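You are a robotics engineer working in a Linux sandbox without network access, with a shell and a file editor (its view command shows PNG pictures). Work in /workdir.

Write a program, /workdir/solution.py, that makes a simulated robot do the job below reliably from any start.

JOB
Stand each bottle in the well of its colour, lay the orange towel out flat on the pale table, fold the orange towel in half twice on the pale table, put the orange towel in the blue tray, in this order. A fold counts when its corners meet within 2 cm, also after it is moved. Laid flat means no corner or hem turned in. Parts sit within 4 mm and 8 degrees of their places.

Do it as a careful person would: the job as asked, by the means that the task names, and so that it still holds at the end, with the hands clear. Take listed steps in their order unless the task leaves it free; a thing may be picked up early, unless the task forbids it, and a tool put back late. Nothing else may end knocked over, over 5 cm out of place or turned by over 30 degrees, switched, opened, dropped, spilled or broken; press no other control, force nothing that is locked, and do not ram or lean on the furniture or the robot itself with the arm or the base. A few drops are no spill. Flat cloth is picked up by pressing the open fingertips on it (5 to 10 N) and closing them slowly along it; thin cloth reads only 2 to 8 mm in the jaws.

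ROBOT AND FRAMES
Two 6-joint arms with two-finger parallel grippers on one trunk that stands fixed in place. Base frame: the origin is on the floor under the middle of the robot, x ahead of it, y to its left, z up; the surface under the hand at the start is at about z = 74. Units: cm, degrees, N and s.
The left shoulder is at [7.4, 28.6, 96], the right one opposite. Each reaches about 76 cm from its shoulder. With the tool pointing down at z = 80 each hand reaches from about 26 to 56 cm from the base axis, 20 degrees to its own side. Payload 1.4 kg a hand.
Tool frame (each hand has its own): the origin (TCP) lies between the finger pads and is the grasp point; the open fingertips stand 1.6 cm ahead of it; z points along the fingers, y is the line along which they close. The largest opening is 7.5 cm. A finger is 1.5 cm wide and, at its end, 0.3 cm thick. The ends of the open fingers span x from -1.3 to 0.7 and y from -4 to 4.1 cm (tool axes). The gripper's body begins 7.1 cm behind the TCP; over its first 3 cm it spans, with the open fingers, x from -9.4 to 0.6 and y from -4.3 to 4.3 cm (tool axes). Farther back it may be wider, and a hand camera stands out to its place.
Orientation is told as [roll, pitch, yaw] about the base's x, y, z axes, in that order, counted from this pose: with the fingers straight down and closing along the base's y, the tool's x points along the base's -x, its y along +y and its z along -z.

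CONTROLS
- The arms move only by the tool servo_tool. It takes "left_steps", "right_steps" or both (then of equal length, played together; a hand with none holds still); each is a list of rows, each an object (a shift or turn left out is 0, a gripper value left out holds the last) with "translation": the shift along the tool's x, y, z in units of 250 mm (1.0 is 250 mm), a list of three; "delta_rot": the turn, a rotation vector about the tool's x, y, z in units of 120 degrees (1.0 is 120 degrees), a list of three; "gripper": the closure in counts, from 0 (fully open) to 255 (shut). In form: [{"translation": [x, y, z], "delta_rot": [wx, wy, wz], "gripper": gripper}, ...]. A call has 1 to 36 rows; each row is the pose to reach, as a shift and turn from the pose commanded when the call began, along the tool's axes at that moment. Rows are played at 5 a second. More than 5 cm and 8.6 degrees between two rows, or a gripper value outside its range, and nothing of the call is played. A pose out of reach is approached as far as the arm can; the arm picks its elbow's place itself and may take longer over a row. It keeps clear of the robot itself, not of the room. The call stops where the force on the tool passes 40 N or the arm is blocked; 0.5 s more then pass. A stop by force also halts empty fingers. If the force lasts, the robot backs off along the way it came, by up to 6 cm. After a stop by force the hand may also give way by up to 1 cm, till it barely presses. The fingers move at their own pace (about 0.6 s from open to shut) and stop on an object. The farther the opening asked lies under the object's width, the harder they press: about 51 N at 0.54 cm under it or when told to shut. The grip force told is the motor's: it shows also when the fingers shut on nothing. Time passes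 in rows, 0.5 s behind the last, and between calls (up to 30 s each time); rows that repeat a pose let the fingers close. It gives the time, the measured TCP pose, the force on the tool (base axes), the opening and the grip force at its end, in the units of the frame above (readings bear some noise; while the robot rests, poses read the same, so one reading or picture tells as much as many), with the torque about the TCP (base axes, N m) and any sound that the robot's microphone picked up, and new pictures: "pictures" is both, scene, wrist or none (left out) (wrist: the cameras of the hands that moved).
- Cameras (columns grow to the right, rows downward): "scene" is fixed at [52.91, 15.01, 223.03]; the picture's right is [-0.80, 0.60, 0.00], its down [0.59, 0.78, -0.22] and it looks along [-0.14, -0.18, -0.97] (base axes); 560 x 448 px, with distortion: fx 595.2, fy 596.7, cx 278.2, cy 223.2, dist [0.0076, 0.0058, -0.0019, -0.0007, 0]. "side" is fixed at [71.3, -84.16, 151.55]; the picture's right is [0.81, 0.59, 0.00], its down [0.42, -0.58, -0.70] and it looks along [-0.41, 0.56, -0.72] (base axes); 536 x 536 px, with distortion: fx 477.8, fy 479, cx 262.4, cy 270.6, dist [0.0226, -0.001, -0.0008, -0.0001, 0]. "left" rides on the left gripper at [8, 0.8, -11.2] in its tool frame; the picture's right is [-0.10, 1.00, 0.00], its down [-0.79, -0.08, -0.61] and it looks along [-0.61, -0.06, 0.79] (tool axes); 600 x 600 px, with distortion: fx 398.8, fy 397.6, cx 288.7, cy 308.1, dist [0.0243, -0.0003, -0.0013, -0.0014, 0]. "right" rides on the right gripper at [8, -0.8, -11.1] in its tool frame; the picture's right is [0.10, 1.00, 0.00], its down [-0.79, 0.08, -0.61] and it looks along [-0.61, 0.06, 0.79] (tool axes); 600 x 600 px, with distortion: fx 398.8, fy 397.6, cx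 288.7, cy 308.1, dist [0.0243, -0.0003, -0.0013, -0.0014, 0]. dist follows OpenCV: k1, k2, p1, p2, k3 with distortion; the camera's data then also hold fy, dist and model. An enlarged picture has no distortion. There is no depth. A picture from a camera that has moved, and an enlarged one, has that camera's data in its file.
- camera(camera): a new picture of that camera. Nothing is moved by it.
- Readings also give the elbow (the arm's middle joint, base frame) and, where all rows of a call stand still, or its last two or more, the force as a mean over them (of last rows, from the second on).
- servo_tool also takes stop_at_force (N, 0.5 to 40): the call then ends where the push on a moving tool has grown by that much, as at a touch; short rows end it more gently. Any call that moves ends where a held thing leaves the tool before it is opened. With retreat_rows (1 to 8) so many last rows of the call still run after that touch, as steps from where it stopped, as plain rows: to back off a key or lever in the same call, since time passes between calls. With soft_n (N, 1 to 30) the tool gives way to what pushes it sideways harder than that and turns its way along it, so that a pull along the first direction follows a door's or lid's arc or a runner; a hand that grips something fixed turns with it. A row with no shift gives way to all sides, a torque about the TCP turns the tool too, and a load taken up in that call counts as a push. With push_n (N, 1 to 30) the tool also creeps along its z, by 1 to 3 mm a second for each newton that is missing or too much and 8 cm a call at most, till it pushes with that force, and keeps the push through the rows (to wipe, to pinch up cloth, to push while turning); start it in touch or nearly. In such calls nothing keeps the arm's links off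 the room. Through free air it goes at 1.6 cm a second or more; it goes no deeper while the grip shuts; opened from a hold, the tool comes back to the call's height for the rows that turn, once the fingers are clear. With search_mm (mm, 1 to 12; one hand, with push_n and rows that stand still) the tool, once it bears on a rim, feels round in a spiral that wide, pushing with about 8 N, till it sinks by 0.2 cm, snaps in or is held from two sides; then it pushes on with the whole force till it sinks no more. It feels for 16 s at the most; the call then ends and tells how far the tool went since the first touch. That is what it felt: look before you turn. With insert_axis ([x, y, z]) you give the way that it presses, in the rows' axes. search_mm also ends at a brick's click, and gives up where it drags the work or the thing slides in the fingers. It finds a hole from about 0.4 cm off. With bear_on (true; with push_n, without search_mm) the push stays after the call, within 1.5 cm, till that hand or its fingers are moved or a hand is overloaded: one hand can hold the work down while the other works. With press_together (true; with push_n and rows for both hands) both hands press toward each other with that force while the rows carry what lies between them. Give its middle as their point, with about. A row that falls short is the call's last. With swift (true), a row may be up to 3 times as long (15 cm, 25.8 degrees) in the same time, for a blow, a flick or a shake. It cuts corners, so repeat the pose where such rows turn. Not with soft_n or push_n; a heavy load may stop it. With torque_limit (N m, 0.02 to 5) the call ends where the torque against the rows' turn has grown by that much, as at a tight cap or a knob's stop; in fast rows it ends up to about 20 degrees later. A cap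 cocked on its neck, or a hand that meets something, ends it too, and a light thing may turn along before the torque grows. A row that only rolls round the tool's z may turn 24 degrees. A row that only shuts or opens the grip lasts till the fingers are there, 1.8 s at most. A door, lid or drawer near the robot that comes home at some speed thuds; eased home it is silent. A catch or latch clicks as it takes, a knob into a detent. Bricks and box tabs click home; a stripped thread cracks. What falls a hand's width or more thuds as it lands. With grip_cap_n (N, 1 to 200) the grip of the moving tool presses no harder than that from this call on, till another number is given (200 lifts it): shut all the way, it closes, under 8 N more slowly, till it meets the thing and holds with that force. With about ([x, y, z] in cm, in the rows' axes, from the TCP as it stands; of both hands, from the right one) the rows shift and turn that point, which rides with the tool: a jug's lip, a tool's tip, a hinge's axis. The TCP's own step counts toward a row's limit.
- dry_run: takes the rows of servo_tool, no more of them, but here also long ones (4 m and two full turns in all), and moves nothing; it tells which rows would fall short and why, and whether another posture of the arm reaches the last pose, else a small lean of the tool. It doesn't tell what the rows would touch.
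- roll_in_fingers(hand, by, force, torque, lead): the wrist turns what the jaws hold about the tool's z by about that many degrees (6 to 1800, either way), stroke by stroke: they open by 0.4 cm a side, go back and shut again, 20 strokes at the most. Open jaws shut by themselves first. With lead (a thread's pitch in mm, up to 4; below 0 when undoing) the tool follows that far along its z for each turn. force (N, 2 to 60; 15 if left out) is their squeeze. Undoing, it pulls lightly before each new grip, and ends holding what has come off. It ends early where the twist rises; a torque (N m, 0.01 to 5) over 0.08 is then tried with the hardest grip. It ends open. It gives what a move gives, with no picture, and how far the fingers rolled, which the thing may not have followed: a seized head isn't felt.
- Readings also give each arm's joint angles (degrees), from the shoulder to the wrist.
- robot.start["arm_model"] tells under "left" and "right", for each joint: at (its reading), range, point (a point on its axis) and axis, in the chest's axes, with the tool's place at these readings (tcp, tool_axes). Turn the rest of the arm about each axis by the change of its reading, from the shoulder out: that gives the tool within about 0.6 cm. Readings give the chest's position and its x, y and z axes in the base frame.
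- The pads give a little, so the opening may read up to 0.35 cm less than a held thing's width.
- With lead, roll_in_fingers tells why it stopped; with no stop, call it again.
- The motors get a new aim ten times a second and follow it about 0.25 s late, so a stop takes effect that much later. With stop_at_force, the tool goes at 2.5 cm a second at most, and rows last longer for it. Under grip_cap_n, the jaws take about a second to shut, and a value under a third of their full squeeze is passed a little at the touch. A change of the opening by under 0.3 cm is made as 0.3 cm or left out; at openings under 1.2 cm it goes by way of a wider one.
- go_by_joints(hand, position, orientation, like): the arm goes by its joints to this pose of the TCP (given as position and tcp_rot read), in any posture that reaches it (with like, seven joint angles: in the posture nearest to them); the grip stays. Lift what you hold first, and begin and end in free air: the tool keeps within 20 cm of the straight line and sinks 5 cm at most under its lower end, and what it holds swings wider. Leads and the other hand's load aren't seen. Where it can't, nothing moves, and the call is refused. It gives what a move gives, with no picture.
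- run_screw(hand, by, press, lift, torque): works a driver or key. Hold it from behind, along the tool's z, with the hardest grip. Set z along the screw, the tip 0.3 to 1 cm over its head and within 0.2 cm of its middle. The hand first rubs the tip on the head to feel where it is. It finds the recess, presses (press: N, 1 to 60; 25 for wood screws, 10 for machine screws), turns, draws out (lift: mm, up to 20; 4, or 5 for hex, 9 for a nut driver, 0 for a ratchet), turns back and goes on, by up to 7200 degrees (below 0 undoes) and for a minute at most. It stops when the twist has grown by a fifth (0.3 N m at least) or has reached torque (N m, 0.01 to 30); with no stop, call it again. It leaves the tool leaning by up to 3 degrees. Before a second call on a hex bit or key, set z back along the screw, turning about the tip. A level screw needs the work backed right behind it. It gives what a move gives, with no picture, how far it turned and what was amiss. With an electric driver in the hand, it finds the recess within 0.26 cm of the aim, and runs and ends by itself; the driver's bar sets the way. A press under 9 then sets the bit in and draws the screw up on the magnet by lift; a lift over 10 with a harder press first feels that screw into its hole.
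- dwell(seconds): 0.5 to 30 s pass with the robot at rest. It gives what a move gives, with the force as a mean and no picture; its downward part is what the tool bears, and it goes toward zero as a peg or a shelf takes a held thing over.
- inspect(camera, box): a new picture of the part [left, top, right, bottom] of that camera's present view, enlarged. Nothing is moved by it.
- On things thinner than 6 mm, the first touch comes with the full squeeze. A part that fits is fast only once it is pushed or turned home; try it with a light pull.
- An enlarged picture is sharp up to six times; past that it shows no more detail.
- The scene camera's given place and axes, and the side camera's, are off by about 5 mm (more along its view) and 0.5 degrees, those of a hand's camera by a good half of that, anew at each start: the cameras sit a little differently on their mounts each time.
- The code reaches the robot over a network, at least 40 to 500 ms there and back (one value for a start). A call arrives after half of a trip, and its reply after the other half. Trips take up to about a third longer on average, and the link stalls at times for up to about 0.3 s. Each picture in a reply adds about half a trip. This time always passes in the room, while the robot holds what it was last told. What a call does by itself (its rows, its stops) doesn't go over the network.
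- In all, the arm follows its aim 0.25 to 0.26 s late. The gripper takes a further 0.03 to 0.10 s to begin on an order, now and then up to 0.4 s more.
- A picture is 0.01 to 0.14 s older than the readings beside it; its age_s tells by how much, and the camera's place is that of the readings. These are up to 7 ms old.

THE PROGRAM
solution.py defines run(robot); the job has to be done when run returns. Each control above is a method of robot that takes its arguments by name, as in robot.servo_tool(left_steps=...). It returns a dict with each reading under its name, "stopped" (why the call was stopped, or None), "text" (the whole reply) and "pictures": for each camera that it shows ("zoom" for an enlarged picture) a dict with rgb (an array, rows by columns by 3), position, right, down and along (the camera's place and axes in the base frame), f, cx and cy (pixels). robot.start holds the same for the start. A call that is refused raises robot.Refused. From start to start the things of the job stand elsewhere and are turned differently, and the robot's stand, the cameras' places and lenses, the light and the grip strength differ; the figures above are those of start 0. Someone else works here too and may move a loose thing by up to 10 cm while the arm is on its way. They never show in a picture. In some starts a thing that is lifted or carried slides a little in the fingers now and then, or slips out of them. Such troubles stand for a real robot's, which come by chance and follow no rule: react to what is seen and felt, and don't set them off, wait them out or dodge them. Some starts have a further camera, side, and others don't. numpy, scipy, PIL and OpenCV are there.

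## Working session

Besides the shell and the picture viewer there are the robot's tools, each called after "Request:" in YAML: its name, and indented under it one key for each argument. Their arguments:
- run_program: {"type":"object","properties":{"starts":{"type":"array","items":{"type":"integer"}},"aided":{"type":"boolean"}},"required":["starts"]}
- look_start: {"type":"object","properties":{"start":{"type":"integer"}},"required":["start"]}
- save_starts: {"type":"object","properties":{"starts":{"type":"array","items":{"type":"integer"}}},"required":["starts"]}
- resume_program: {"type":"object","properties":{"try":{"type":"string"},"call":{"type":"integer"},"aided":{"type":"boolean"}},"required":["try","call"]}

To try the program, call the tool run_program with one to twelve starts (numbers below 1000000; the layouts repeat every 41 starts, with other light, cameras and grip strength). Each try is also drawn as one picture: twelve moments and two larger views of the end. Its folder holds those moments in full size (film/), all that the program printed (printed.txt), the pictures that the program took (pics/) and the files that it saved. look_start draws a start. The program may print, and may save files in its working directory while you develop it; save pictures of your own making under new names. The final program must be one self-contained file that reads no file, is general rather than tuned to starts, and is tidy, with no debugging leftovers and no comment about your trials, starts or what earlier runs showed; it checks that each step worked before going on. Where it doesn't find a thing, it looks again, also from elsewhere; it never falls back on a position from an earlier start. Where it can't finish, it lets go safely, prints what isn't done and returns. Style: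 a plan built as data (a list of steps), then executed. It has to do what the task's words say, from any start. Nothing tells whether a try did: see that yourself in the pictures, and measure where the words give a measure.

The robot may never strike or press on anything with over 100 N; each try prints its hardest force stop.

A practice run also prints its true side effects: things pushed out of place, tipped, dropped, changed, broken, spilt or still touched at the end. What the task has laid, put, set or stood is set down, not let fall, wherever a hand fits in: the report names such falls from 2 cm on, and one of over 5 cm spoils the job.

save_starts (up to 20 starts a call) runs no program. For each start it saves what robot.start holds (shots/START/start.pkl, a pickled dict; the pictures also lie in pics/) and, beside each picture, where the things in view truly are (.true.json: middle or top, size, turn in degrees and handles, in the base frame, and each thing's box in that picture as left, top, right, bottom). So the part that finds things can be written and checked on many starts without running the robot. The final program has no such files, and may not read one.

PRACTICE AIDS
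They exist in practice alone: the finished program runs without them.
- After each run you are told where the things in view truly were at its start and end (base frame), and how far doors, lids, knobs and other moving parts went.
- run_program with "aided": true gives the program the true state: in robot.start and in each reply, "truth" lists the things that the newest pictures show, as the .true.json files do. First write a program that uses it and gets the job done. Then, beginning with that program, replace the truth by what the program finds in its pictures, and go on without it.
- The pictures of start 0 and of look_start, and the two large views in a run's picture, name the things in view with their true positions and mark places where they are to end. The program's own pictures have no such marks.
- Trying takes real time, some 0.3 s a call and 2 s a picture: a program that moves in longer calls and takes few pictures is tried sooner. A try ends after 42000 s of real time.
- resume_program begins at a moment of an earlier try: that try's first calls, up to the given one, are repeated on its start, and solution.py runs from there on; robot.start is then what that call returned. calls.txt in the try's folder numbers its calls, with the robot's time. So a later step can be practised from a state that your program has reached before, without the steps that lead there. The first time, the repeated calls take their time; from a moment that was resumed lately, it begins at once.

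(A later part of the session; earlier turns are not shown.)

```bash
cd /workdir && dev/l.sh 038_start14 'w -?[01]' | awk -F'[[ ]' '$2>=37 && $2<=62' | grep -v -E 'carry|TOWEL' | cut -c1-200; dev/l.sh 038_start19 'w -?[01]' | awk -F'[[ ]' '$2>=27 && $2<=72' | grep -v -E 'carry|TOWEL' | cut -c1-200; cat dev/h4.py
```

```text
[37 48s] TRUE [ 54.4 -14. 74.3 48.2 -3.2 74.3 39.8 -0.7 77.1 34.8 -24.2 74.4] top 81.1 open 0.29 gaps03,12,01,23 [22.1 8.76 12.45 24.03]
[37 48s] STEP lay the towel out flat 1
[37 48s] shake out [(([39.1 , -2.31, 74. ]), 6), (([ 33.57, -25.32, 74. ]), 13)] 0.23
[41 57s] mv l tip [39.96 -6.04 74.81] err [ 0.08 0.81 -0.42] 0.92 F [-2.6 4.8 8.4] w 0.27 {'push_n': 6} 
[42 61s] mv r tip [ 37.38 -24.39 74.47] err [-0.58 -0.21 -0.78] 1.6 F [-1.8 -1.8 5.7] w 0.0 {'push_n': 6} 
[43 62s] mv l tip [39.88 -6.58 77.6 ] err [-0.06 -0.49 -0.68] 0.37 F [-1.2 0.7 -0.6] w 0.27 stopped in row 3 (right hand): the held thing left the tool; the commanded pose is now the measure
[43 62s] mv r tip [ 37.98 -24.18 77.67] err [ 0.59 0.25 -0.3 ] 0.39 F [-0.9 0.1 -1. ] w 0.0 stopped in row 3 (right hand): the held thing left the tool; the commanded pose is now the measure
[43 62s] TROUBLE stopped in row 3 (right hand): the held thing left the tool; the commanded pose is now the measured one
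[46 66s] mv l tip [39.83 -6.38 77.46] err [-0.06 0.2 -0.04] 0.25 F [ 2.2 -1.6 -0.3] w 0.27 
[51 71s] TRUE [ 54.4 -14. 74.3 48.2 -3.2 74.3 40.5 -2.3 78.3 34.4 -23.5 74.5] top 81.1 open 0.29 gaps03,12,01,23 [22.14 7.75 12.45 22.06]
[51 71s] STEP lay the towel out flat 2
[51 71s] shake out [(([42.45, -4.89, 74. ]), 2), (([ 33.16, -24.66, 74. ]), 17)] 1.17
[55 80s] mv l tip [38.85 -8.12 74.86] err [ 0.81 0.16 -0.45] 2.22 F [2.1 1.4 7.8] w 0.62 {'push_n': 6} 
[56 83s] mv r tip [ 37.7 -22.2 74.56] err [-0.68 0.39 -0.89] 2.33 F [-3.6 -1.9 8.6] w 0.81 {'push_n': 6} 
[57 84s] mv l tip [38.13 -7.93 77.76] err [-0.72 0.16 -0.58] 0.43 F [-1.4 1.9 -0.6] w 0.61 
[57 84s] mv r tip [ 38.38 -22.33 77.49] err [ 0.67 -0.08 -0.56] 0.58 F [ 0.3 0.4 -1.9] w 0.62 
[59 84s] TRUE [ 54.4 -14. 74.3 48.2 -3.1 74.3 36.8 -2.8 77.3 37.6 -23.6 74.3] top 81.2 open 0.26 gaps03,12,01,23 [19.35 11.4 12.54 20.82]
[60 88s] mv l tip [ 35.34 -7.62 113.62] err [-0.11 0.03 -0.37] 1.13 F [ 0.5 0.7 -1.8] w 0.47 
[60 88s] mv r tip [ 34.33 -21.92 113.86] err [-0.13 0.11 -0.11] 0.67 F [-0.6 -1.5 -2.9] w 0.59 
[61 91s] mv l tip [ 35.73 -5.2 114.16] err [-0.11 -8.27 0.11] 11.89 F [ 1.1 -1.2 -0.3] w 0.47 {'stop_at_force': 7} stopped in row 2 (left hand): the force on the tool changed by as much as w
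[61 91s] mv r tip [ 33.59 -24.67 114.15] err [-0.17 7.68 0.04] 24.2 F [-1.5 0.2 -0.8] w 0.59 {'stop_at_force': 7} stopped in row 2 (left hand): the force on the tool changed by as much as wa
[61 91s] span 19.59
[62 93s] mv l tip [ 26.4 -4.62 120.56] err [-0.27 -0.21 -0.41] 1.5 F [ 0.8 -2.4 1. ] w 0.47 
[62 93s] mv r tip [ 25.32 -23.94 120.8 ] err [ 0.03 0.05 -0.17] 0.5 F [ 0.7 0.4 -0.8] w 0.59 
[27 33s] TRUE [ 48.6 -11.6 74.3 43.7 -1. 74.3 37.3 3.9 76. 25.1 -16.6 74.5] top 81.4 open 0.31 gaps03,12,01,23 [24.03 8.06 11.68 23.86]
[27 33s] STEP lay the towel out flat 1
[27 33s] shake out [(([38.17, 4.43, 74. ]), 2), (([ 26.6 , -16.31, 74. ]), 0)] 0.04
[31 44s] mv l tip [36.52 0.67 74.3 ] err [-0.3 0.63 -0.9 ] 0.86 F [-0.3 3.9 7.5] w 0.27 {'push_n': 6} 
[32 47s] mv r tip [ 30.51 -16.95 74.69] err [-0.68 -0.31 -0.48] 0.98 F [-3. 1.6 8.9] w 0.0 {'push_n': 6} 
[33 48s] mv l tip [36.68 0.13 76.98] err [ 0.12 -0.5 -0.82] 0.4 F [-0.7 1.5 -0.8] w 0.27 
[33 48s] mv r tip [ 31.1 -16.69 77.76] err [ 0.54 0.24 -0.44] 0.13 F [-0.4 0. -1.2] w 0.0 
[33 48s] TROUBLE the right hand holds no cloth
[36 51s] mv r tip [ 31.19 -16.65 81.92] err [-0.03 -0.05 -6.08] 0.15 F [ 1.1 1.4 -0.7] w 4.99 ['right hand out of reach, approached as far as the arm can: row 1 (row 1: the arm would meet th
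[37 53s] mv l tip [36.63 0.13 77.67] err [-0.08 0.01 0.17] 0.62 F [-0.1 -0.4 0.1] w 0.27 
[42 60s] TRUE [ 48.6 -11.6 74.3 43.7 -1. 74.3 36.5 2.8 77.5 25.5 -17. 75.3] top 81.5 open 0.32 gaps03,12,01,23 [23.72 8.14 11.68 22.65]
[42 60s] STEP lay the towel out flat 2
[42 60s] shake out [(([37.16, 3.45, 74. ]), 7), (([ 26.69, -16.64, 74. ]), 3)] 0.32
[46 70s] mv l tip [35.83 -1.37 74.32] err [ 0.4 0.47 -0.88] 1.35 F [0.2 3.6 8.7] w 0.29 {'push_n': 6} 
[47 73s] mv r tip [ 31.61 -16. 74.41] err [-0.72 0.32 -0.88] 1.93 F [-2.6 -1.1 4.8] w 0.86 {'push_n': 6} 
[48 74s] mv l tip [35.7 -1.92 77.18] err [-0.15 -0.5 -0.64] 0.55 F [-0.8 0.9 -0.8] w 0.29 
[48 74s] mv r tip [ 32.09 -16.43 77.53] err [ 0.4 -0.37 -0.38] 0.4 F [ 0.1 0.6 -1.8] w 0.86 
[50 74s] TRUE [ 48.6 -11.6 74.3 43.7 -1. 74.3 35.6 -2.5 81.3 30.5 -17.2 78.4] top 81.5 open 0.27 gaps03,12,01,23 [18.95 8.24 11.68 15.56]
[51 78s] mv l tip [ 35.15 3.56 114.06] err [0.16 0.09 0.06] 0.84 F [-0.5 0. -1.1] w 0.25 
[51 78s] mv r tip [ 34.74 -11.25 113.9 ] err [-0.27 0.22 -0.09] 0.96 F [ 1.1 -0.3 0.9] w 0.67 
[52 81s] mv l tip [ 34.94 5.4 114.29] err [ 0.02 -7.99 0.24] 26.45 F [-1.4 0.3 -3.5] w 0.25 {'stop_at_force': 7} stopped in row 3 (left hand): the force on the tool changed by as much as was
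[52 81s] mv r tip [ 34.09 -14.11 114.07] err [-0.55 7.39 0.03] 25.79 F [-1.4 1.3 -2.8] w 0.67 {'stop_at_force': 7} stopped in row 3 (left hand): the force on the tool changed by as much as w
[52 81s] span 19.53
[53 83s] mv l tip [ 25.89 5.43 120.83] err [-0.11 -0.33 -0.17] 0.66 F [ 0.4 -1. 1.2] w 0.25 
[53 83s] mv r tip [ 26.04 -13.75 120.63] err [ 0.02 0.02 -0.36] 0.88 F [-0.3 0.7 -1. ] w 0.67 
[55 83s] TRUE [ 24.5 -20.2 83.5 32.1 -1. 82.3 21.1 5.4 123.9 23.9 -14.5 121.2] top 123.9 open 0.11 gaps03,12,01,23 [ 5.73 12.73 20.65 20.1 ]
[56 88s] mv l tip [60.05 6.24 79.67] err [1.02 0.49 0.61] 2.39 F [-5.4 0.1 1. ] w 0.25 
[56 88s] mv r tip [ 59.76 -13.85 79.82] err [ 0.76 -0.08 0.76] 1.49 F [-4. 2.2 1.1] w 0.65 
[62 96s] TRUE [ 34.8 -22.6 74.6 38.8 -2.5 74.3 55.4 3.5 80.9 55.7 -16.9 76.4] top 80.9 open 0.62 gaps03,12,01,23 [21.66 17.65 20.49 20.4 ]
[62 96s] STEP lay the towel out flat 3
[62 96s] shake out [(([31.01, -2.68, 74. ]), 7), (([ 36.26, -21.89, 74. ]), 0)] 1.72
[66 105s] mv l tip [34.86 -4.2 74.66] err [-0.63 -0.42 -0.71] 1.61 F [-3.3 2.2 6.7] w 0.65 {'push_n': 6} 
[67 108s] mv r tip [ 37.44 -17.99 74.38] err [-0.75 -0.25 -0.8 ] 1.24 F [-1.3 -3.5 8.6] w 0.31 {'push_n': 6} 
[68 109s] mv l tip [35.08 -4. 77.64] err [ 0.18 0.18 -0.52] 0.46 F [-1. 0.9 -1.3] w 0.61 
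[68 109s] mv r tip [ 38.08 -17.62 77.25] err [ 0.59 0.34 -0.64] 0.52 F [-1.9 -0.9 0.2] w 0.31 
[70 109s] TRUE [ 36.5 -18.4 77. 38.2 -2.9 74.3 55.3 3.3 80.8 55.4 -17. 76.4] top 80.8 open 0.59 gaps03,12,01,23 [18.95 18.19 15.59 20.3 ]
[71 112s] mv l tip [ 34.96 2.89 113.98] err [-0.04 -0.09 -0.03] 0.62 F [ 1.1 -0.4 -1.7] w 0.61 
[71 112s] mv r tip [ 34.94 -11.08 114.03] err [-0.07 -0.11 0.03] 0.44 F [-0.9 -0.7 -1.8] w 0.29 
[72 114s] mv l tip [ 35.01 4.89 114.21] err [ 0.09 -8.49 0.16] 27.02 F [ 0.2 -0.6 -0.2] w 0.61 {'stop_at_force': 7} stopped in row 2 (left hand): the force on the tool changed by as much as 
[72 114s] mv r tip [ 34.55 -13.3 114.64] err [-0.04 8.17 0.55] 28.42 F [-0.6 0.7 -1.4] w 0.29 {'stop_at_force': 7} stopped in row 2 (left hand): the force on the tool changed by as much as w
[72 114s] span 18.2
import sys;sys.path.insert(0,'/workdir/dev')
import os;os.chdir('/tmp')
from sol import *
from common import montage
from v import views
def hid(v): return lambda P: np.any([hidden_by(h,p,v.pose.p,P) for h,p in v.tools.items()],0)
def draw(v,r=None):
    o=find_towel(v,hid(v));C=find_corners(o)
    c=(o.points.min(0)+o.points.max(0))/2;r=r or np.ptp(o.points,axis=0).max()/2+4;G=Grid.around(c,r,r/200)
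    im=np.ascontiguousarray(v.from_above(v.rgb,G,74.4)[::-1,::-1]);px=lambda p:tuple(int(x) for x in np.round(np.array(im.shape[1::-1])-1-G.pixel(p)))
    for p,s in zip(o.points[::2],o.sure[::2]): cv2.circle(im,px(p),0,(0,255,255) if s else (255,0,0))
    for k in C: cv2.line(im,px(k.point),px(k.point+2*k.inward),(0,0,255),1);cv2.putText(im,'%d/%.0f'%(k.angle,k.flaw),px(k.point+3*k.inward+[0,2,0]),0,.4,(255,255,255),1)
    return im,o,C
if __name__=='__main__':
    ims=[];L=[]
    for r,ns in [(f'006_start{s}',[26]) for s in (1,3,7,18,22,27)]+[('006_start22',[70]),('006_start1',[70]),('006_start3',[70])]+[(f'0{k}_start22',[-1]) for k in (26,25,24,22,21,20,19,18,17,15,14) if os.path.exists(f"/workdir/runs/0{k}_start22/views.pkl")][:7]:
        V=[v for v in views(r) if v.name=='scene']
        for v in ([V[-1]] if ns==[-1] else [v for v in V if v.n in ns]):
            im,o,C=draw(v);ims.append(im);L.append(f'{r[:3]}/{r[9:]} {v.n} A{area_within(o.points):.0f}')
    montage(ims,4,'/workdir/viz/a.jpg',L,400)
```

```bash
cd /tmp && python3 - <<'E'
import sys;sys.path.insert(0,'/workdir/dev')
from b1 import *
rig=Rig(Fake(22))
for hand,y in (('left',8),('left',0),('left',-7),('right',-25)):
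  for yaw in (90,-90):
    out=[]
    for x in range(66,84,2):
        P=tip_pose(np.array([x,y,119.5]),turn_by(TILTS)@attitude(yaw));c=awkwardness(rig,hand,P,[])+(norm(TILTS)**2-.5*TILTS[:,1]**2)/3600
        out.append('%d:%.1f%s'%(x,c.min(),TILTS[c.argmin()].astype(int) if np.isfinite(c.min()) else ''))
    print(hand,y,yaw,*out)
for hand,y in (('left',8),('left',0),('right',-17),('right',-25),('right',-32)):
  for yaw in (90,-90):
    out=[]
    for x in range(18,28,2):
        P=tip_pose(np.array([x,y,120.5]),turn_by(TILTS)@attitude(yaw));c=awkwardness(rig,hand,P,[])+(norm(TILTS)**2-.5*TILTS[:,1]**2)/3600
        out.append('%d:%.1f%s'%(x,c.min(),TILTS[c.argmin()].astype(int) if np.isfinite(c.min()) else ''))
    print(hand,y,yaw,*out)
E
```

```text
left 8 90 66:0.8[  0 -75   0] 68:0.8[  0 -75   0] 70:0.8[  0 -75   0] 72:0.9[-15 -75   0] 74:1.1[  0 -90   0] 76:1.2[-15 -90   0] 78:1.6[   0 -105    0] 80:inf 82:inf
left 8 -90 66:0.8[-15 -75   0] 68:0.8[-15 -75   0] 70:0.9[-15 -75 -15] 72:1.1[-30 -75 -15] 74:1.2[  0 -90 -15] 76:1.4[-30 -90 -15] 78:inf 80:inf 82:inf
left 0 90 66:0.8[  0 -75   0] 68:0.9[-15 -75   0] 70:1.1[  0 -90   0] 72:1.1[  0 -90   0] 74:1.5[   0 -105    0] 76:inf 78:inf 80:inf 82:inf
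left 0 -90 66:0.9[-15 -75 -15] 68:1.1[-30 -75 -15] 70:1.2[-15 -90 -15] 72:1.4[-30 -90 -15] 74:1.8[-45 -90 -15] 76:inf 78:inf 80:inf 82:inf
left -7 90 66:1.1[-30 -75 -15] 68:1.2[-15 -90   0] 70:1.5[-30 -90 -15] 72:inf 74:inf 76:inf 78:inf 80:inf 82:inf
left -7 -90 66:1.2[-15 -90 -15] 68:1.4[-30 -90 -15] 70:1.7[-30 -90 -30] 72:inf 74:inf 76:inf 78:inf 80:inf 82:inf
right -25 90 66:0.6[  0 -60  15] 68:0.8[  0 -75   0] 70:0.8[  0 -75   0] 72:0.8[  0 -75   0] 74:0.8[  0 -75  15] 76:1.1[  0 -90   0] 78:1.2[  0 -90  15] 80:1.6[   0 -105    0] 82:inf
right -25 -90 66:0.6[ 15 -60   0] 68:0.8[  0 -75   0] 70:0.8[  0 -75   0] 72:0.8[  0 -75   0] 74:0.8[  0 -75 -15] 76:1.1[  0 -90   0] 78:1.1[  0 -90   0] 80:1.5[   0 -105    0] 82:inf
left 8 90 18:0.9[-45 -30 -30] 20:0.8[-30 -45 -30] 22:0.8[-30 -45 -30] 24:0.6[-15 -45 -30] 26:0.6[-15 -45 -30]
left 8 -90 18:0.7[-45 -30   0] 20:0.6[-30 -45 -15] 22:0.6[-30 -45   0] 24:0.5[-30 -45   0] 26:0.5[-30 -45   0]
left 0 90 18:1.1[-30 -45 -45] 20:0.9[-15 -45 -45] 22:0.9[-15 -45 -45] 24:0.9[-15 -45 -45] 26:0.8[-30 -30 -30]
left 0 -90 18:0.7[-45 -15   0] 20:0.6[-30 -45 -15] 22:0.5[-30 -45   0] 24:0.5[-30 -45   0] 26:0.5[-30 -45   0]
right -17 90 18:0.9[ 45 -45  15] 20:0.8[ 45 -45   0] 22:0.7[ 30 -45  15] 24:0.6[ 30 -45   0] 26:0.5[ 30 -45   0]
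right -17 -90 18:1.0[ 15 -60  30] 20:0.8[ 15 -60  30] 22:0.8[ 15 -60  30] 24:0.6[ 15 -60  15] 26:0.6[ 30 -45  15]
right -25 90 18:inf 20:2.8[ 45 -45 -30] 22:1.1[ 45 -45 -30] 24:0.6[ 15 -60  15] 26:0.6[ 15 -60   0]
right -25 -90 18:inf 20:3.5[-30 -60  75] 22:0.9[-15 -60  30] 24:0.5[  0 -60   0] 26:0.5[  0 -60   0]
right -32 90 18:inf 20:inf 22:1.3[ 30 -60 -45] 24:0.6[  0 -60  15] 26:0.5[  0 -60   0]
right -32 -90 18:inf 20:2.4[-45 -45  60] 22:2.0[-45 -45  60] 24:0.6[-15 -60   0] 26:0.6[-15 -60   0]
```

```bash
cd /workdir && python3 - <<'E'
import sys;sys.path.insert(0,'dev')
from ed import *
fn('p8_towel','shake_out','''def rough_pinches(outline, depth):
    """Pinches for both hands: at two tips of the towel, or beside those that lie against something."""
    def beside(corner, steps):
        loop = np.roll(outline.points, -norm(outline.points - corner.point).argmin() - steps, 0)
        inward = unit(np.cross(UP, loop[10] - loop[-10]))
        return Pinch(loop[0] + depth * inward + LAYER * UP, bearing(inward), 6.2, 0.0)

    for left, right in corner_pairs(outline)[:6]:
        for steps in ((0, 0), (20, 0), (0, -20), (20, -20)):
            yield {"left": beside(left, steps[0]), "right": beside(right, steps[1])}


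def shake_out(rig, room, lane):
    """Lift the towel by two tips and lay it away from the robot, so that its free end lies open."""
    obstacles = room.obstacles()
    for pinches in rough_pinches(room.towel, 4.5 + 0.7 * (room.misses % 3)):
        line = edge_between(*(pinch.anchor for pinch in pinches.values()))
        then = joined(shifted(lane, [15, 0, 10]), inverted(line))
        cost, poses = plan_pinches(rig, pinches, obstacles, 12, dict.fromkeys(HANDS, then))
        dbg("shake out", [(p.anchor, round(p.inward)) for p in pinches.values()], cost)  #dbg
        if np.isfinite(cost):
            break
    else:
        raise Trouble("no two tips of the towel are in reach")
    hover(rig, poses, obstacles, pinches["left"].opening)
    room.misses += 1
    pinch_cloth(rig, pinches, poses)
    room.misses = 0
    over = partial(station, yaws_to(line, poses))
    carry(rig, [over(line, 0, 20, hand_span(rig), -SPLAY, 60),
                over(lane, 12, 40, hand_span(rig), 0, 60)], obstacles)
    carry(rig, [over(lane, 12, 40, 36, 0, 60)], obstacles, stop_at_force=7)
    span = hand_span(rig)
    dbg("span", span)  #dbg
    carry(rig, [over(lane, 0, 46.5, span, 0, 60)], obstacles, speed=12, rest=4)
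    dbg_side(rig)  #dbg
    # The free end has to touch down slowly and at a flat angle, or its hem gets tucked under.
    for speed, path in ((6, [(3, 45.2), (21, 37)]), (15, [(29, 28), (37, 17), (41, 5)])):
        carry(rig, [over(lane, *place, span, 0, 60) for place in path], obstacles, speed=speed)
        if speed == 6: dbg_side(rig)  #dbg
    let_go(rig, dict.fromkeys(HANDS, -lane.R[:, 0]), obstacles, stroke=0.5)
''')
fn('p8_towel','draw_out','''def draw_out(rig, room, lane, corners):
    """Lift the towel by a short edge, set its free end down far away and draw it back."""
    yaws, holds = take_edge(rig, room, corners, 1, lane, -SPLAY)
    line, span = edge_between(*corners), taut_span(TOWEL_WIDTH, holds)
    over, obstacles = partial(station, yaws), room.obstacles()
    far = next(ahead for ahead in np.arange(52, 0, -0.5) if all(
        norm((placed(lane, [ahead, side * span / 2, 0]) - shoulder(hand))[:2]) < HIGH_REACH
        for hand, side in HANDS.items()))
    end = np.clip(far - 47.5, 1.5, 4.5)
    carry(rig, [over(line, 4, 9, span, -SPLAY, 30), over(line, 8, 28, span, -20, 45),
                over(lane, 26, 47, span, 0, 60), over(lane, far, 45.5, span, 0, 60)],
          obstacles, speed=16, rest=4)
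    dbg_side(rig)  #dbg
    carry(rig, [over(lane, far - 3, 44.3, span, 0, 60), over(lane, far - 11, 40, span, 0, 60)],
          obstacles, speed=6)
    dbg_side(rig)  #dbg
    carry(rig, [over(lane, end + 25, 27, span, -10, 45), over(lane, end + 15, 16, span, -20, 30),
                over(lane, end + 6.5, 7, span, -SPLAY, 20), over(lane, end, 1.6, span, -SPLAY, 15)],
          obstacles, speed=12)
    dbg_hold(rig)  #dbg
    let_go(rig, {hand: -lane.R @ heading(-side * SPLAY) for hand, side in HANDS.items()}, obstacles)
''')
fn('p8_towel','flatten_towel','''def flatten_towel(rig, room):
    """Hanging free opens one end of the towel, so it is laid out one way and then the other."""
    lane = plan_lane(room.obstacles())[1]
    edges = [pair for pair in corner_pairs(room.towel) if room.shaken and is_short_edge(*pair)]
    room.shaken = False
    if edges:
        draw_out(rig, room, lane, [corner.point for corner in edges[0]])
    else:
        shake_out(rig, room, lane)
        room.shaken = True
    survey_towel(rig, room)
''')
sub('p8_towel','WORK_AREA = Grid((17, -62), (70, 16), 4)','WORK_AREA = Grid((17, -62), (70, 16), 4)\nHIGH_REACH = 73.8')
sub('p4_see','self.tray_shift, self.misses = 0.0, 0','self.tray_shift, self.misses, self.shaken = 0.0, 0, False')
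sub('p7_cloth','np.r_[[pinch.opening] * 2,','np.r_[[pinch.opening] * 4,')
sub('p9_job','flatten_towel, lies_flat, 5)','flatten_towel, lies_flat, 4)')
E
sed -i 's/placed(lane,\[22.4,0,0\]),lane.R),44.8/placed(lane,[20.6,0,0]),lane.R),44.8/; s/\[\[4,14.9,0\],\[4,-14.9,0\]\]/[[9,14.9,0],[9,-14.9,0]]/' dev/w1.py
cat > dev/w.sh <<'E'
#!/bin/bash
export OMP_NUM_THREADS=1 OPENBLAS_NUM_THREADS=1; cd /workdir
(python3 dev/w1.py $(seq 0 14) > /tmp/a.txt 2>&1 & python3 dev/w1.py $(seq 15 29) > /tmp/b.txt 2>&1; wait); cat /tmp/a.txt /tmp/b.txt | awk '/!!/{n++; if(n<=2)print; next}{if(n||$0!~/\[\]/)print;n=0}' | cut -c1-200
E
chmod +x dev/w.sh; python3 dev/build.py tt; dev/w.sh
```

```text
2213 lines
2 0 gap 5.0 [ 23. -12.] -8.0 [('shake', 'the cloth cannot be carried there')] 161s sim 5s cpu
  !! right [ 25.72 -45.61  80.06] [-50.92  -0.56 155.96   1.92   5.58 -61.44] slack 19.0 clear -0.5
  !! right [ 25.72 -45.61  80.36] [-50.92  -1.39 155.67   3.04   5.58 -61.44] slack 19.3 clear -0.4
12 6 gap 4.6 [ 23.  -12.5] -4.0 [] 200s sim 6s cpu
  !! right [ 26.25 -36.31  80.09] [-24.74 -15.54 167.49   5.36  -5.65 -88.43] slack 7.5 clear -0.2
27 4.5 gap 4.8 [23.  -2.5] -12.0 [('fold1', "the towel's corners are out of reach")] 181s sim 5s cpu
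```

```bash
cd /workdir && python3 - <<'E'
import sys;sys.path.insert(0,'dev')
from ed import *
sub('p8_towel','''range(-16, 17, 4))
    hems =''','''range(-16, 17, 4))
    x += abs(facing) / 5
    hems =''')
E
python3 dev/build.py tt; dev/w.sh
```

```text
2214 lines
  !! right [ 25.72 -45.61  80.06] [-50.92  -0.56 155.96   1.92   5.58 -61.44] slack 19.0 clear -0.5
  !! right [ 25.72 -45.61  80.36] [-50.92  -1.39 155.67   3.04   5.58 -61.44] slack 19.3 clear -0.4
12 6 gap 4.5 [ 23.8 -12.5] -4.0 [] 198s sim 7s cpu
  !! right [ 26.25 -36.31  80.09] [-24.74 -15.54 167.49   5.36  -5.65 -88.43] slack 7.5 clear -0.2
27 4.5 gap 4.4 [24.6 -3.5] -8.0 [] 217s sim 7s cpu
```

Request:
run_program:
  starts: [7,10,14,19,23,25]
  aided: true

```text
start 7: the program ran to its end; ended at 216 s after 114 calls; force stops 0; side effects: none; picture: runs/039_start7/film.png
truly, at the start (base frame, cm): white bottle holder middle [42.7, 35.1, 76.3], turned -106.0 degrees; green treatment bottle middle [45.7, 15.0, 78.9], turned -13.0 degrees; blue treatment bottle middle [23.2, 35.1, 75.4], turned -89.0 degrees; yellow treatment bottle middle [23.2, 19.1, 75.4], turned 93.0 degrees; purple treatment bottle middle [34.3, 10.3, 78.9], turned -41.0 degrees; red treatment bottle middle [32.0, 28.0, 78.9], turned -87.0 degrees; orange towel middle [42.6, -12.8, 76.1], its own corners [[52.1, -14.5, 74.3], [46.8, -3.7, 74.3], [40.5, 0.1, 76.6], [30.2, -21.7, 74.5]], 30% lying open; pale table top [55.0, -29.2, 74.0], turned 90.0 degrees; towel tray top [38.4, -48.6, 74.4], turned -89.0 degrees; small project board middle [37.8, 23.1, 74.4], turned -87.0 degrees; blue tray middle [38.4, -48.6, 75.7], turned -89.0 degrees
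truly, at the end (base frame, cm): white bottle holder middle [42.7, 35.1, 76.3], turned -106.0 degrees; green treatment bottle middle [45.7, 15.0, 78.9], turned -13.0 degrees; blue treatment bottle middle [23.2, 35.1, 75.4], turned -89.0 degrees; yellow treatment bottle middle [23.2, 19.1, 75.4], turned 93.0 degrees; purple treatment bottle middle [34.3, 10.3, 78.9], turned -41.0 degrees; red treatment bottle middle [32.0, 28.0, 78.9], turned -87.0 degrees; orange towel middle [43.2, -12.0, 74.4], its own corners [[65.8, -26.1, 74.3], [64.4, 2.8, 75.8], [23.3, 2.0, 74.3], [22.8, -26.8, 74.9]], 94% lying open; pale table top [55.0, -29.2, 74.0], turned 90.0 degrees; towel tray top [38.4, -48.6, 74.4], turned -89.0 degrees; blue tray middle [38.4, -48.6, 75.7], turned -89.0 degrees; small project board middle [37.8, 23.1, 74.4], turned -87.0 degrees
[('make room for the towel', True), ('lay the towel out flat', False), ('fold the towel in half', False), ('turn the halved towel', False), ('fold the towel in half again', False), ('put the towel in the tray', False), ('put the tray back', True)] Counter({'lay the towel out flat': 4})

start 10: the program ran to its end; ended at 302 s after 167 calls; force stops 0; side effects: none; picture: runs/039_start10/film.png
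truly, at the start (base frame, cm): white bottle holder middle [45.3, 24.2, 76.3], turned -90.0 degrees; green treatment bottle middle [37.9, 16.4, 78.9], turned -61.0 degrees; blue treatment bottle middle [33.8, 26.9, 78.9], turned -10.0 degrees; yellow treatment bottle middle [26.3, 10.6, 75.5], turned 97.0 degrees; purple treatment bottle middle [26.3, 31.7, 75.4], turned -89.0 degrees; red treatment bottle middle [39.5, 25.5, 78.9], turned -164.0 degrees; orange towel middle [37.0, -18.4, 76.3], its own corners [[46.6, -17.7, 74.3], [39.5, -7.4, 74.3], [29.9, -6.1, 77.4], [27.7, -29.0, 74.5]], 30% lying open; pale table top [55.0, -29.2, 74.0], turned 90.0 degrees; towel tray top [43.9, -53.8, 74.4], turned -79.0 degrees; small project board middle [40.3, 24.2, 74.4], turned -90.0 degrees; blue tray middle [43.9, -53.8, 75.7], turned -79.0 degrees
truly, at the end (base frame, cm): white bottle holder middle [45.3, 24.2, 76.3], turned -90.0 degrees; green treatment bottle middle [37.9, 16.4, 78.9], turned -61.0 degrees; blue treatment bottle middle [33.8, 26.9, 78.9], turned -10.0 degrees; yellow treatment bottle middle [26.3, 10.6, 75.5], turned 97.0 degrees; purple treatment bottle middle [26.3, 31.7, 75.4], turned -89.0 degrees; red treatment bottle middle [39.5, 25.5, 78.9], turned -164.0 degrees; orange towel middle [38.3, -12.8, 74.6], its own corners [[23.7, -24.0, 74.5], [53.2, -22.7, 74.3], [53.0, -22.3, 75.8], [24.5, -23.8, 75.2]], 51% lying open; pale table top [55.0, -29.2, 74.0], turned 90.0 degrees; towel tray top [43.9, -53.8, 74.4], turned -79.0 degrees; blue tray middle [43.9, -53.8, 75.7], turned -79.0 degrees; small project board middle [40.3, 24.2, 74.4], turned -90.0 degrees
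fold the towel in half again: out of reach
fold the towel in half again: out of reach
[('make room for the towel', True), ('lay the towel out flat', True), ('fold the towel in half', True), ('turn the halved towel', True), ('fold the towel in half again', False), ('put the towel in the tray', False), ('put the tray back', True)] Counter({'lay the towel out flat': 4, 'fold the towel in half again': 2, 'fold the towel in half': 1, 'turn the halved towel': 1})

start 14: the program ran to its end; ended at 177 s after 102 calls; force stops 0; side effects: none; picture: runs/039_start14/film.png
truly, at the start (base frame, cm): white bottle holder middle [42.6, 20.4, 76.3], turned -87.0 degrees; green treatment bottle middle [32.3, 14.6, 78.9], turned -87.0 degrees; blue treatment bottle middle [31.6, 30.2, 78.9], turned -87.0 degrees; yellow treatment bottle middle [29.8, 9.0, 78.9], turned 96.0 degrees; purple treatment bottle middle [29.1, 19.8, 78.9], turned 142.0 degrees; red treatment bottle middle [31.8, 25.0, 78.9], turned -87.0 degrees; orange towel middle [45.4, -13.8, 76.1], its own corners [[54.4, -14.0, 74.3], [48.2, -3.2, 74.3], [39.8, -0.7, 77.1], [34.8, -24.2, 74.4]], 29% lying open; pale table top [55.0, -29.2, 74.0], turned 90.0 degrees; towel tray top [36.6, -40.0, 74.4], turned -95.0 degrees; small project board middle [37.6, 20.1, 74.4], turned -87.0 degrees; blue tray middle [36.6, -40.0, 75.7], turned -95.0 degrees
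truly, at the end (base frame, cm): white bottle holder middle [42.6, 20.4, 76.3], turned -87.0 degrees; green treatment bottle middle [32.3, 14.6, 78.9], turned -87.0 degrees; blue treatment bottle middle [31.6, 30.2, 78.9], turned -87.0 degrees; yellow treatment bottle middle [29.8, 9.0, 78.9], turned 96.0 degrees; purple treatment bottle middle [29.1, 19.8, 78.9], turned 142.0 degrees; red treatment bottle middle [31.8, 25.0, 78.9], turned -87.0 degrees; orange towel middle [64.0, -13.6, 75.0], its own corners [[46.9, -3.9, 74.3], [72.6, 10.7, 74.3], [52.7, -23.8, 74.3], [72.6, -37.0, 74.8]], 53% lying open; pale table top [55.0, -29.2, 74.0], turned 90.0 degrees; towel tray top [36.6, -41.5, 74.4], turned -95.0 degrees; blue tray middle [36.6, -41.5, 75.7], turned -95.0 degrees; small project board middle [37.6, 20.1, 74.4], turned -87.0 degrees
lay the towel out flat: out of reach
lay the towel out flat: no two tips of the towel are in reach
[('make room for the towel', True), ('lay the towel out flat', False), ('fold the towel in half', False), ('turn the halved towel', False), ('fold the towel in half again', False), ('put the towel in the tray', False), ('put the tray back', True)] Counter({'lay the towel out flat': 4, 'make room for the towel': 1, 'put the tray back': 1})

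start 19: the program ran to its end; ended at 185 s after 101 calls; force stops 0; side effects: none; picture: runs/039_start19/film.png
truly, at the start (base frame, cm): white bottle holder middle [39.9, 35.4, 76.3], turned 110.0 degrees; green treatment bottle middle [32.4, 27.6, 78.9], turned -84.0 degrees; blue treatment bottle middle [28.0, 43.0, 78.9], turned -161.0 degrees; yellow treatment bottle middle [33.0, 22.4, 78.9], turned -84.0 degrees; purple treatment bottle middle [31.9, 32.7, 78.9], turned -84.0 degrees; red treatment bottle middle [31.3, 37.9, 78.9], turned -84.0 degrees; orange towel middle [39.2, -9.4, 76.1], its own corners [[48.6, -11.6, 74.3], [43.7, -1.0, 74.3], [37.3, 3.9, 76.0], [25.1, -16.6, 74.5]], 31% lying open; pale table top [55.0, -19.2, 74.0], turned 90.0 degrees; towel tray top [43.2, -41.8, 74.4], turned -107.0 degrees; small project board middle [37.3, 33.3, 74.4], turned -84.0 degrees; blue tray middle [43.2, -41.8, 75.7], turned -107.0 degrees
truly, at the end (base frame, cm): white bottle holder middle [39.9, 35.4, 76.3], turned 110.0 degrees; green treatment bottle middle [32.4, 27.6, 78.9], turned -84.0 degrees; blue treatment bottle middle [28.0, 43.0, 78.9], turned -161.0 degrees; yellow treatment bottle middle [33.0, 22.4, 78.9], turned -84.0 degrees; purple treatment bottle middle [31.9, 32.7, 78.9], turned -84.0 degrees; red treatment bottle middle [31.3, 37.9, 78.9], turned -84.0 degrees; orange towel middle [53.2, 1.6, 74.8], its own corners [[31.2, -9.4, 74.3], [36.3, 13.4, 74.3], [63.5, 2.6, 76.2], [58.5, -11.8, 75.2]], 63% lying open; pale table top [55.0, -19.2, 74.0], turned 90.0 degrees; towel tray top [43.2, -41.8, 74.4], turned -107.0 degrees; blue tray middle [43.2, -41.8, 75.7], turned -107.0 degrees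; small project board middle [37.3, 33.3, 74.4], turned -84.0 degrees; folded teal t-shirt middle [37.9, -81.9, 76.9], turned -89.0 degrees; folded teal t-shirt middle [39.6, -81.4, 74.9], turned -91.0 degrees
lay the towel out flat: the right hand holds no cloth
[('make room for the towel', True), ('lay the towel out flat', False), ('fold the towel in half', False), ('turn the halved towel', False), ('fold the towel in half again', False), ('put the towel in the tray', False), ('put the tray back', True)] Counter({'lay the towel out flat': 4})

start 23: the program ran to its end; ended at 228 s after 113 calls; force stops 0; side effects: none; picture: runs/039_start23/film.png
truly, at the start (base frame, cm): white bottle holder middle [44.9, 12.0, 76.3], turned 101.0 degrees; green treatment bottle middle [24.0, 18.5, 75.4], turned 84.0 degrees; blue treatment bottle middle [34.3, 27.2, 78.9], turned 164.0 degrees; yellow treatment bottle middle [28.8, 11.3, 78.9], turned 88.0 degrees; purple treatment bottle middle [35.2, 13.5, 78.9], turned 137.0 degrees; red treatment bottle middle [23.3, 26.6, 75.4], turned -91.0 degrees; orange towel middle [47.0, -17.9, 76.4], its own corners [[56.3, -18.4, 74.3], [50.3, -8.3, 74.3], [41.7, -5.5, 76.6], [36.8, -27.6, 74.4]], 27% lying open; pale table top [55.0, -34.3, 74.0], turned 90.0 degrees; towel tray top [37.5, -57.2, 74.4], turned -109.0 degrees; small project board middle [37.8, 14.7, 74.4], turned -94.0 degrees; blue tray middle [37.5, -57.2, 75.7], turned -109.0 degrees
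truly, at the end (base frame, cm): white bottle holder middle [44.9, 12.0, 76.3], turned 101.0 degrees; green treatment bottle middle [24.0, 18.5, 75.4], turned 84.0 degrees; blue treatment bottle middle [34.3, 27.2, 78.9], turned 164.0 degrees; yellow treatment bottle middle [28.8, 11.3, 78.9], turned 88.0 degrees; purple treatment bottle middle [35.2, 13.5, 78.9], turned 137.0 degrees; red treatment bottle middle [23.3, 26.6, 75.4], turned -91.0 degrees; orange towel middle [44.0, -21.7, 74.4], its own corners [[65.9, -37.2, 74.3], [65.6, -7.9, 74.3], [25.4, -5.3, 74.3], [22.2, -34.1, 75.2]], 95% lying open; pale table top [55.0, -34.3, 74.0], turned 90.0 degrees; towel tray top [37.5, -57.2, 74.4], turned -109.0 degrees; blue tray middle [37.5, -57.2, 75.7], turned -109.0 degrees; small project board middle [37.8, 14.7, 74.4], turned -94.0 degrees
[('make room for the towel', True), ('lay the towel out flat', False), ('fold the towel in half', False), ('turn the halved towel', False), ('fold the towel in half again', False), ('put the towel in the tray', False), ('put the tray back', True)] Counter({'lay the towel out flat': 4})

start 25: the program ran to its end; ended at 208 s after 106 calls; force stops 0; side effects: none; picture: runs/039_start25/film.png
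truly, at the start (base frame, cm): white bottle holder middle [39.8, 26.2, 76.3], turned -88.0 degrees; green treatment bottle middle [30.5, 34.9, 78.9], turned -8.0 degrees; blue treatment bottle middle [21.0, 14.1, 75.4], turned -83.0 degrees; yellow treatment bottle middle [32.0, 15.0, 78.9], turned -72.0 degrees; purple treatment bottle middle [20.4, 27.3, 75.4], turned 93.0 degrees; red treatment bottle middle [30.0, 25.8, 78.9], turned 69.0 degrees; orange towel middle [33.2, -14.8, 76.2], its own corners [[42.5, -13.6, 74.3], [34.8, -4.2, 74.3], [26.6, -3.5, 77.4], [23.4, -24.1, 74.5]], 30% lying open; pale table top [50.0, -24.2, 74.0], turned 90.0 degrees; towel tray top [40.7, -44.9, 74.4], turned -103.0 degrees; small project board middle [34.8, 26.1, 74.4], turned -88.0 degrees; blue tray middle [40.7, -44.9, 75.7], turned -103.0 degrees
truly, at the end (base frame, cm): white bottle holder middle [39.8, 26.2, 76.3], turned -88.0 degrees; green treatment bottle middle [30.5, 34.9, 78.9], turned -8.0 degrees; blue treatment bottle middle [21.0, 14.1, 75.4], turned -83.0 degrees; yellow treatment bottle middle [32.0, 15.0, 78.9], turned -72.0 degrees; purple treatment bottle middle [20.4, 27.3, 75.4], turned 93.0 degrees; red treatment bottle middle [30.0, 25.8, 78.9], turned 69.0 degrees; orange towel middle [62.4, -10.4, 75.3], its own corners [[63.2, -30.3, 74.3], [63.3, -26.5, 75.3], [59.0, 6.5, 74.3], [73.6, 12.3, 74.4]], 48% lying open; pale table top [50.0, -24.2, 74.0], turned 90.0 degrees; towel tray top [40.7, -44.9, 74.4], turned -103.0 degrees; blue tray middle [40.7, -44.9, 75.7], turned -103.0 degrees; small project board middle [34.8, 26.1, 74.4], turned -88.0 degrees
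[('make room for the towel', True), ('lay the towel out flat', False), ('fold the towel in half', False), ('turn the halved towel', False), ('fold the towel in half again', False), ('put the towel in the tray', False), ('put the tray back', True)] Counter({'lay the towel out flat': 4})
```

```bash
cd /workdir; dev/k.sh 039
```

```text
== 039_start10

[26 29s] TOWEL area 365.9 at [36.22 -17.45] 18.35 sides [22.43 15.34 18.91 13.35] ragged 5.47 flaws [13.2, 4.3, 11.2, 4.8, 58.1, 11.9, 12.0, 3.2, 12.4, 9.6, 16.5, 5.0] top 81.5 open 0.3 gaps03,12,01,23 [22.02 9.69 12.51 23.01]
[26 29s] STEP lay the towel out flat 1
[47 81s] TOWEL area 1120.89 at [51.3 -10.38] -4.34 sides [29.52 37.78 28.66 37.48] ragged 0.9 flaws [0.1, 0.5, 1.3, 0.4] top 76.0 open 0.84 gaps03,12,01,23 [38.02 37.56 29.53 28.99]
[47 81s] STEP lay the towel out flat 2
[70 122s] TOWEL area 1267.07 at [43.92 -10.87] 2.72 sides [29.26 43.33 29.14 41.05] ragged 0.5 flaws [0.3, 0.1, 0.1, 1.7] top 76.2 open 0.94 gaps03,12,01,23 [43.54 40.75 29.21 29.56]
[70 122s] STEP lay the towel out flat 3
[91 167s] TOWEL area 1016.1 at [51.61 -10.31] -0.39 sides [29.17 34.08 29.39 34.05] ragged 0.48 flaws [0.1, 0.0, 0.1, 0.2] top 76.1 open 0.76 gaps03,12,01,23 [24.62 23.16 28.61 29.41]
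[91 167s] STEP lay the towel out flat 4
[114 208s] TOWEL area 1338.64 at [45.2 -15. ] -7.18 sides [28.79 44.17 29.02 44.98] ragged 0.61 flaws [0.8, 0.2, 0.4, 0.7] top 75.7 open 1.0 gaps03,12,01,23 [44.16 44.89 29.33 28.85]
[114 208s] STEP fold the towel in half 1
[138 246s] TOWEL area 675.94 at [42.07 -15.8 ] -5.88 sides [29.58 22.56 28.67 22.34] ragged 0.5 flaws [0.0, 0.3, 0.8, 0.4] top 75.9 open 0.52 gaps03,12,01,23 [1.04 0.73 29.25 28.02]
[138 246s] STEP turn the halved towel 1
[147 266s] TOWEL area 671.33 at [38.37 -11.98] 2.39 sides [22.12 29.15 21.88 29.85] ragged 0.58 flaws [0.1, 0.6, 0.2, 0.2] top 75.8 open 0.51 gaps03,12,01,23 [0.82 0.45 29.53 28.54]
[147 266s] STEP fold the towel in half again 1
[152 276s] TROUBLE out of reach
[157 284s] TOWEL area 676.2 at [38.25 -11.92] 2.58 sides [22.2 29.37 21.9 29.85] ragged 0.64 flaws [0.2, 0.6, 0.2, 0.4] top 75.8 open 0.51 gaps03,12,01,23 [0.82 0.45 29.53 28.54]
[157 284s] STEP fold the towel in half again 2
[162 294s] TROUBLE out of reach
[167 302s] TOWEL area 676.25 at [38.25 -11.92] 2.56 sides [22.2 29.36 21.91 29.86] ragged 0.64 flaws [0.1, 0.6, 0.2, 0.3] top 75.8 open 0.51 gaps03,12,01,23 [0.82 0.45 29.53 28.54]

== 039_start14

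[27 35s] TOWEL area 368.97 at [43.3 -14.97] 10.98 sides [22.58 16.06 17.73 11.48] ragged 4.5 flaws [11.6, 11.0, 18.9, 8.0, 20.0, 74.6, 52.5, 351.4, 33.6, 6.2] top 81.1 open 0.29 gaps03,12,01,23 [22.1 8.76 12.45 24.03]
[27 35s] STEP make room for the towel 1
[37 49s] TOWEL area 368.89 at [43.41 -14.92] 10.96 sides [22.99 15.95 17.75 11.29] ragged 4.69 flaws [12.2, 19.4, 6.1, 14.6, 73.5, 55.4, 350.5, 42.1, 5.2, 11.6] top 81.1 open 0.29 gaps03,12,01,23 [22.1 8.76 12.45 24.03]
[37 49s] tray moved [0.01 6.26 0. ]
[37 49s] STEP lay the towel out flat 1
[44 67s] TROUBLE out of reach
[50 75s] TOWEL area 382.25 at [43.17 -15.38] 10.45 sides [22.48 15.99 18.42 11.41] ragged 4.66 flaws [1.8, 15.6, 9.7, 45.8, 54.0, 352.1, 29.3, 3.3, 5.3, 10.4] top 81.1 open 0.3 gaps03,12,01,23 [22.07 8.01 12.45 23.39]
[50 75s] STEP lay the towel out flat 2
[70 115s] TOWEL area 773.95 at [53.92 -19.38] -2.23 sides [15.86 28.82 30.15 33.7 ] ragged 4.64 flaws [8.0, 1.6, 1.5, 3.0, 0.3] top 78.0 open 0.58 gaps03,12,01,23 [22.53 24.95 15.36 28.41]
[70 115s] STEP lay the towel out flat 3
[70 115s] TROUBLE no two tips of the towel are in reach
[73 119s] TOWEL area 773.52 at [53.98 -19.39] -2.38 sides [15.93 28.79 29.95 33.66] ragged 4.54 flaws [8.0, 1.7, 1.4, 5.5, 0.3] top 78.0 open 0.58 gaps03,12,01,23 [22.53 24.95 15.36 28.41]
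[73 119s] STEP lay the towel out flat 4
[93 163s] TOWEL area 704.36 at [60.48 -15.66] 1.36 sides [21.21 23.65 47.8 29.18] ragged 3.95 flaws [0.9, 4.3, 1.4, 8.1, 0.6, 0.2] top 78.4 open 0.53 gaps03,12,01,23 [41.91 39.83 29.56 23.88]
[93 163s] STEP put the tray back 1
[102 176s] TOWEL area 704.22 at [60.49 -15.68] 1.19 sides [21.25 23.69 47.8 29.14] ragged 3.98 flaws [0.1, 0.9, 4.5, 1.3, 8.2, 0.7] top 78.4 open 0.53 gaps03,12,01,23 [41.91 39.83 29.56 23.88]
[102 176s] tray moved [-0.02 -4.73 0. ]

== 039_start19

[27 34s] TOWEL area 393.26 at [38.4 -7.73] -13.13 sides [21.05 17.44 19.93 13.64] ragged 6.94 flaws [3.8, 6.9, 8.4, 95.9, 3.4, 46.4, 44.6, 2.4, 15.0, 0.5] top 81.4 open 0.31 gaps03,12,01,23 [24.03 8.06 11.68 23.86]
[27 34s] STEP lay the towel out flat 1
[33 51s] TROUBLE the right hand holds no cloth
[42 62s] TOWEL area 408.82 at [38.51 -8.53] -4.78 sides [23.11 15.22 20.65 14.56] ragged 6.6 flaws [1.3, 5.4, 5.2, 6.9, 95.6, 2.5, 21.0, 8.5, 5.8, 13.4, 65.0, 74.8] top 81.5 open 0.32 gaps03,12,01,23 [23.72 7.89 11.68 23.02]
[42 62s] STEP lay the towel out flat 2
[63 104s] TOWEL area 631.61 at [57.08 -8.27] 7.52 sides [19.95 29.51 18.09 26.48] ragged 8.33 flaws [0.1, 1.1, 0.7, 5.1, 5.1, 3.9] top 79.3 open 0.48 gaps03,12,01,23 [24.45 17.8 16.98 24.33]
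[63 104s] STEP lay the towel out flat 3
[82 145s] TOWEL area 1046.35 at [50.98 -0. ] -2.54 sides [19.43 33.61 29.9 36.47] ragged 6.2 flaws [0.4, 0.5, 6.1, 7.6] top 77.1 open 0.79 gaps03,12,01,23 [33.36 28.46 24.41 21.97]
[82 145s] STEP lay the towel out flat 4
[101 185s] TOWEL area 840.54 at [51.13 1.17] -5.25 sides [23.33 35.53 23.47 29.83] ragged 3.42 flaws [0.4, 0.5, 9.2, 19.4, 0.7, 10.7] top 78.7 open 0.63 gaps03,12,01,23 [27.41 29.27 23.36 15.24]

== 039_start23

[26 33s] TOWEL area 333.36 at [44.69 -17.73] -4.36 sides [22.42 14.1 20.62 10.56] ragged 5.04 flaws [36.2, 0.5, 4.7, 27.3, 6.9, 1.2, 7.4, 60.4, 48.5, 2.9, 7.2, 38.6, 76.9, 4.4] top 81.2 open 0.27 gaps03,12,01,23 [21.56 9.04 11.75 
[26 33s] STEP lay the towel out flat 1
[46 84s] TOWEL area 1019.39 at [53.03 -24.42] 0.26 sides [29.37 34. 29.61 34.12] ragged 0.83 flaws [0.0, 26.0, 0.4, 0.4, 0.4] top 78.4 open 0.76 gaps03,12,01,23 [25.56 26.4 29.51 27.9 ]
[46 84s] STEP lay the towel out flat 2
[69 131s] TOWEL area 1074.97 at [40.71 -21.25] -2.78 sides [28.31 36.13 29.15 35.49] ragged 1.44 flaws [0.1, 0.2, 0.4, 2.1] top 76.8 open 0.8 gaps03,12,01,23 [36.34 35.11 28.45 29.4 ]
[69 131s] STEP lay the towel out flat 3
[90 180s] TOWEL area 1109.24 at [51.94 -20.67] -9.69 sides [29.21 38.03 29.81 34.43] ragged 1.13 flaws [0.4, 25.6, 0.2, 3.9, 0.3] top 76.4 open 0.83 gaps03,12,01,23 [32.69 26.6 27.65 29.23]
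[90 180s] STEP lay the towel out flat 4
[113 226s] TOWEL area 1260.35 at [44.09 -22.23] -4.43 sides [28.85 43.83 29.14 40.43] ragged 7.29 flaws [0.3, 0.2, 0.4, 3.1, 0.7, 2.2] top 77.0 open 0.95 gaps03,12,01,23 [43.81 40.28 29.3 28.98]

== 039_start25

[27 35s] TOWEL area 360.88 at [32.68 -15.1 ] 34.01 sides [17.01 20.31 16.17 17.35] ragged 7.27 flaws [23.8, 4.0, 16.7, 3.7, 65.3, 97.5, 5.6, 4.0, 73.8, 24.8, 1.6, 28.1, 8.0, 13.8] top 81.1 open 0.3 gaps03,12,01,23 [21.8 8.23 12.15
[27 35s] STEP lay the towel out flat 1
[47 76s] TOWEL area 693.51 at [54.35 -13.1 ] 5.33 sides [13.36 27.22 27.01 33.19] ragged 4.16 flaws [0.3, 6.5, 21.7, 0.6, 26.8] top 79.5 open 0.53 gaps03,12,01,23 [21.2 23.59 13.35 18.61]
[47 76s] STEP lay the towel out flat 2
[68 120s] TOWEL area 467.33 at [58.37 -7.86] 12.89 sides [19.55 18.91 20.89 19.44] ragged 5.24 flaws [13.2, 0.7, 9.4, 0.0, 23.2, 0.6, 11.7, 15.4, 18.4, 4.9] top 79.2 open 0.36 gaps03,12,01,23 [21.32 29.15 19.39 1.75]
[68 120s] STEP lay the towel out flat 3
[87 165s] TOWEL area 605.45 at [60.69 -6.31] -0.41 sides [30.39 19. 51.87 19.14] ragged 3.95 flaws [1.6, 26.3, 11.4, 0.7] top 78.0 open 0.47 gaps03,12,01,23 [44.03 42.91 13.67 19.33]
[87 165s] STEP lay the towel out flat 4
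[106 207s] TOWEL area 625.1 at [62.7 -10.47] 0.13 sides [38.36 9.15 45.44 21.29] ragged 2.63 flaws [17.7, 1.1, 0.3, 25.6, 1.1, 1.8] top 80.3 open 0.48 gaps03,12,01,23 [43.85 33.28 3.8 15.71]

== 039_start7

[26 32s] TOWEL area 371.67 at [41.91 -12.02] -9.1 sides [21.84 16.03 20.57 12.46] ragged 6.95 flaws [3.2, 12.7, 50.8, 4.3, 13.8, 31.7, 5.8, 17.6, 5.4, 0.3] top 81.1 open 0.3 gaps03,12,01,23 [23.05 7.36 12.03 24.11]
[26 32s] STEP lay the towel out flat 1
[47 84s] TOWEL area 994.33 at [50.59 -12.54] -5.26 sides [29.36 31.48 28.69 33.91] ragged 3.04 flaws [0.1, 12.0, 1.4, 1.0, 24.3, 0.3] top 77.5 open 0.75 gaps03,12,01,23 [35.64 24.41 29.71 28.21]
[47 84s] STEP lay the towel out flat 2
[70 126s] TOWEL area 1293.01 at [45.03 -12.35] -0.12 sides [28.97 44.19 27.33 44.07] ragged 2.49 flaws [0.3, 0.5, 27.1, 0.1, 2.1] top 76.3 open 0.97 gaps03,12,01,23 [44.22 44.2 29. 27.8 ]
[70 126s] STEP lay the towel out flat 3
[91 173s] TOWEL area 1031.3 at [52.17 -11.71] 0.89 sides [29.08 35.06 27.82 34.57] ragged 1.45 flaws [0.5, 29.0, 0.2, 1.0, 0.2] top 76.9 open 0.77 gaps03,12,01,23 [35.32 34.8 28.01 29.2 ]
[91 173s] STEP lay the towel out flat 4
[114 215s] TOWEL area 1273.75 at [44.91 -12.3 ] 0.5 sides [28.55 43.11 28.84 41.1 ] ragged 1.12 flaws [1.1, 0.3, 1.3, 4.3] top 76.2 open 0.94 gaps03,12,01,23 [43.01 41.11 28.93 28.8 ]
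```

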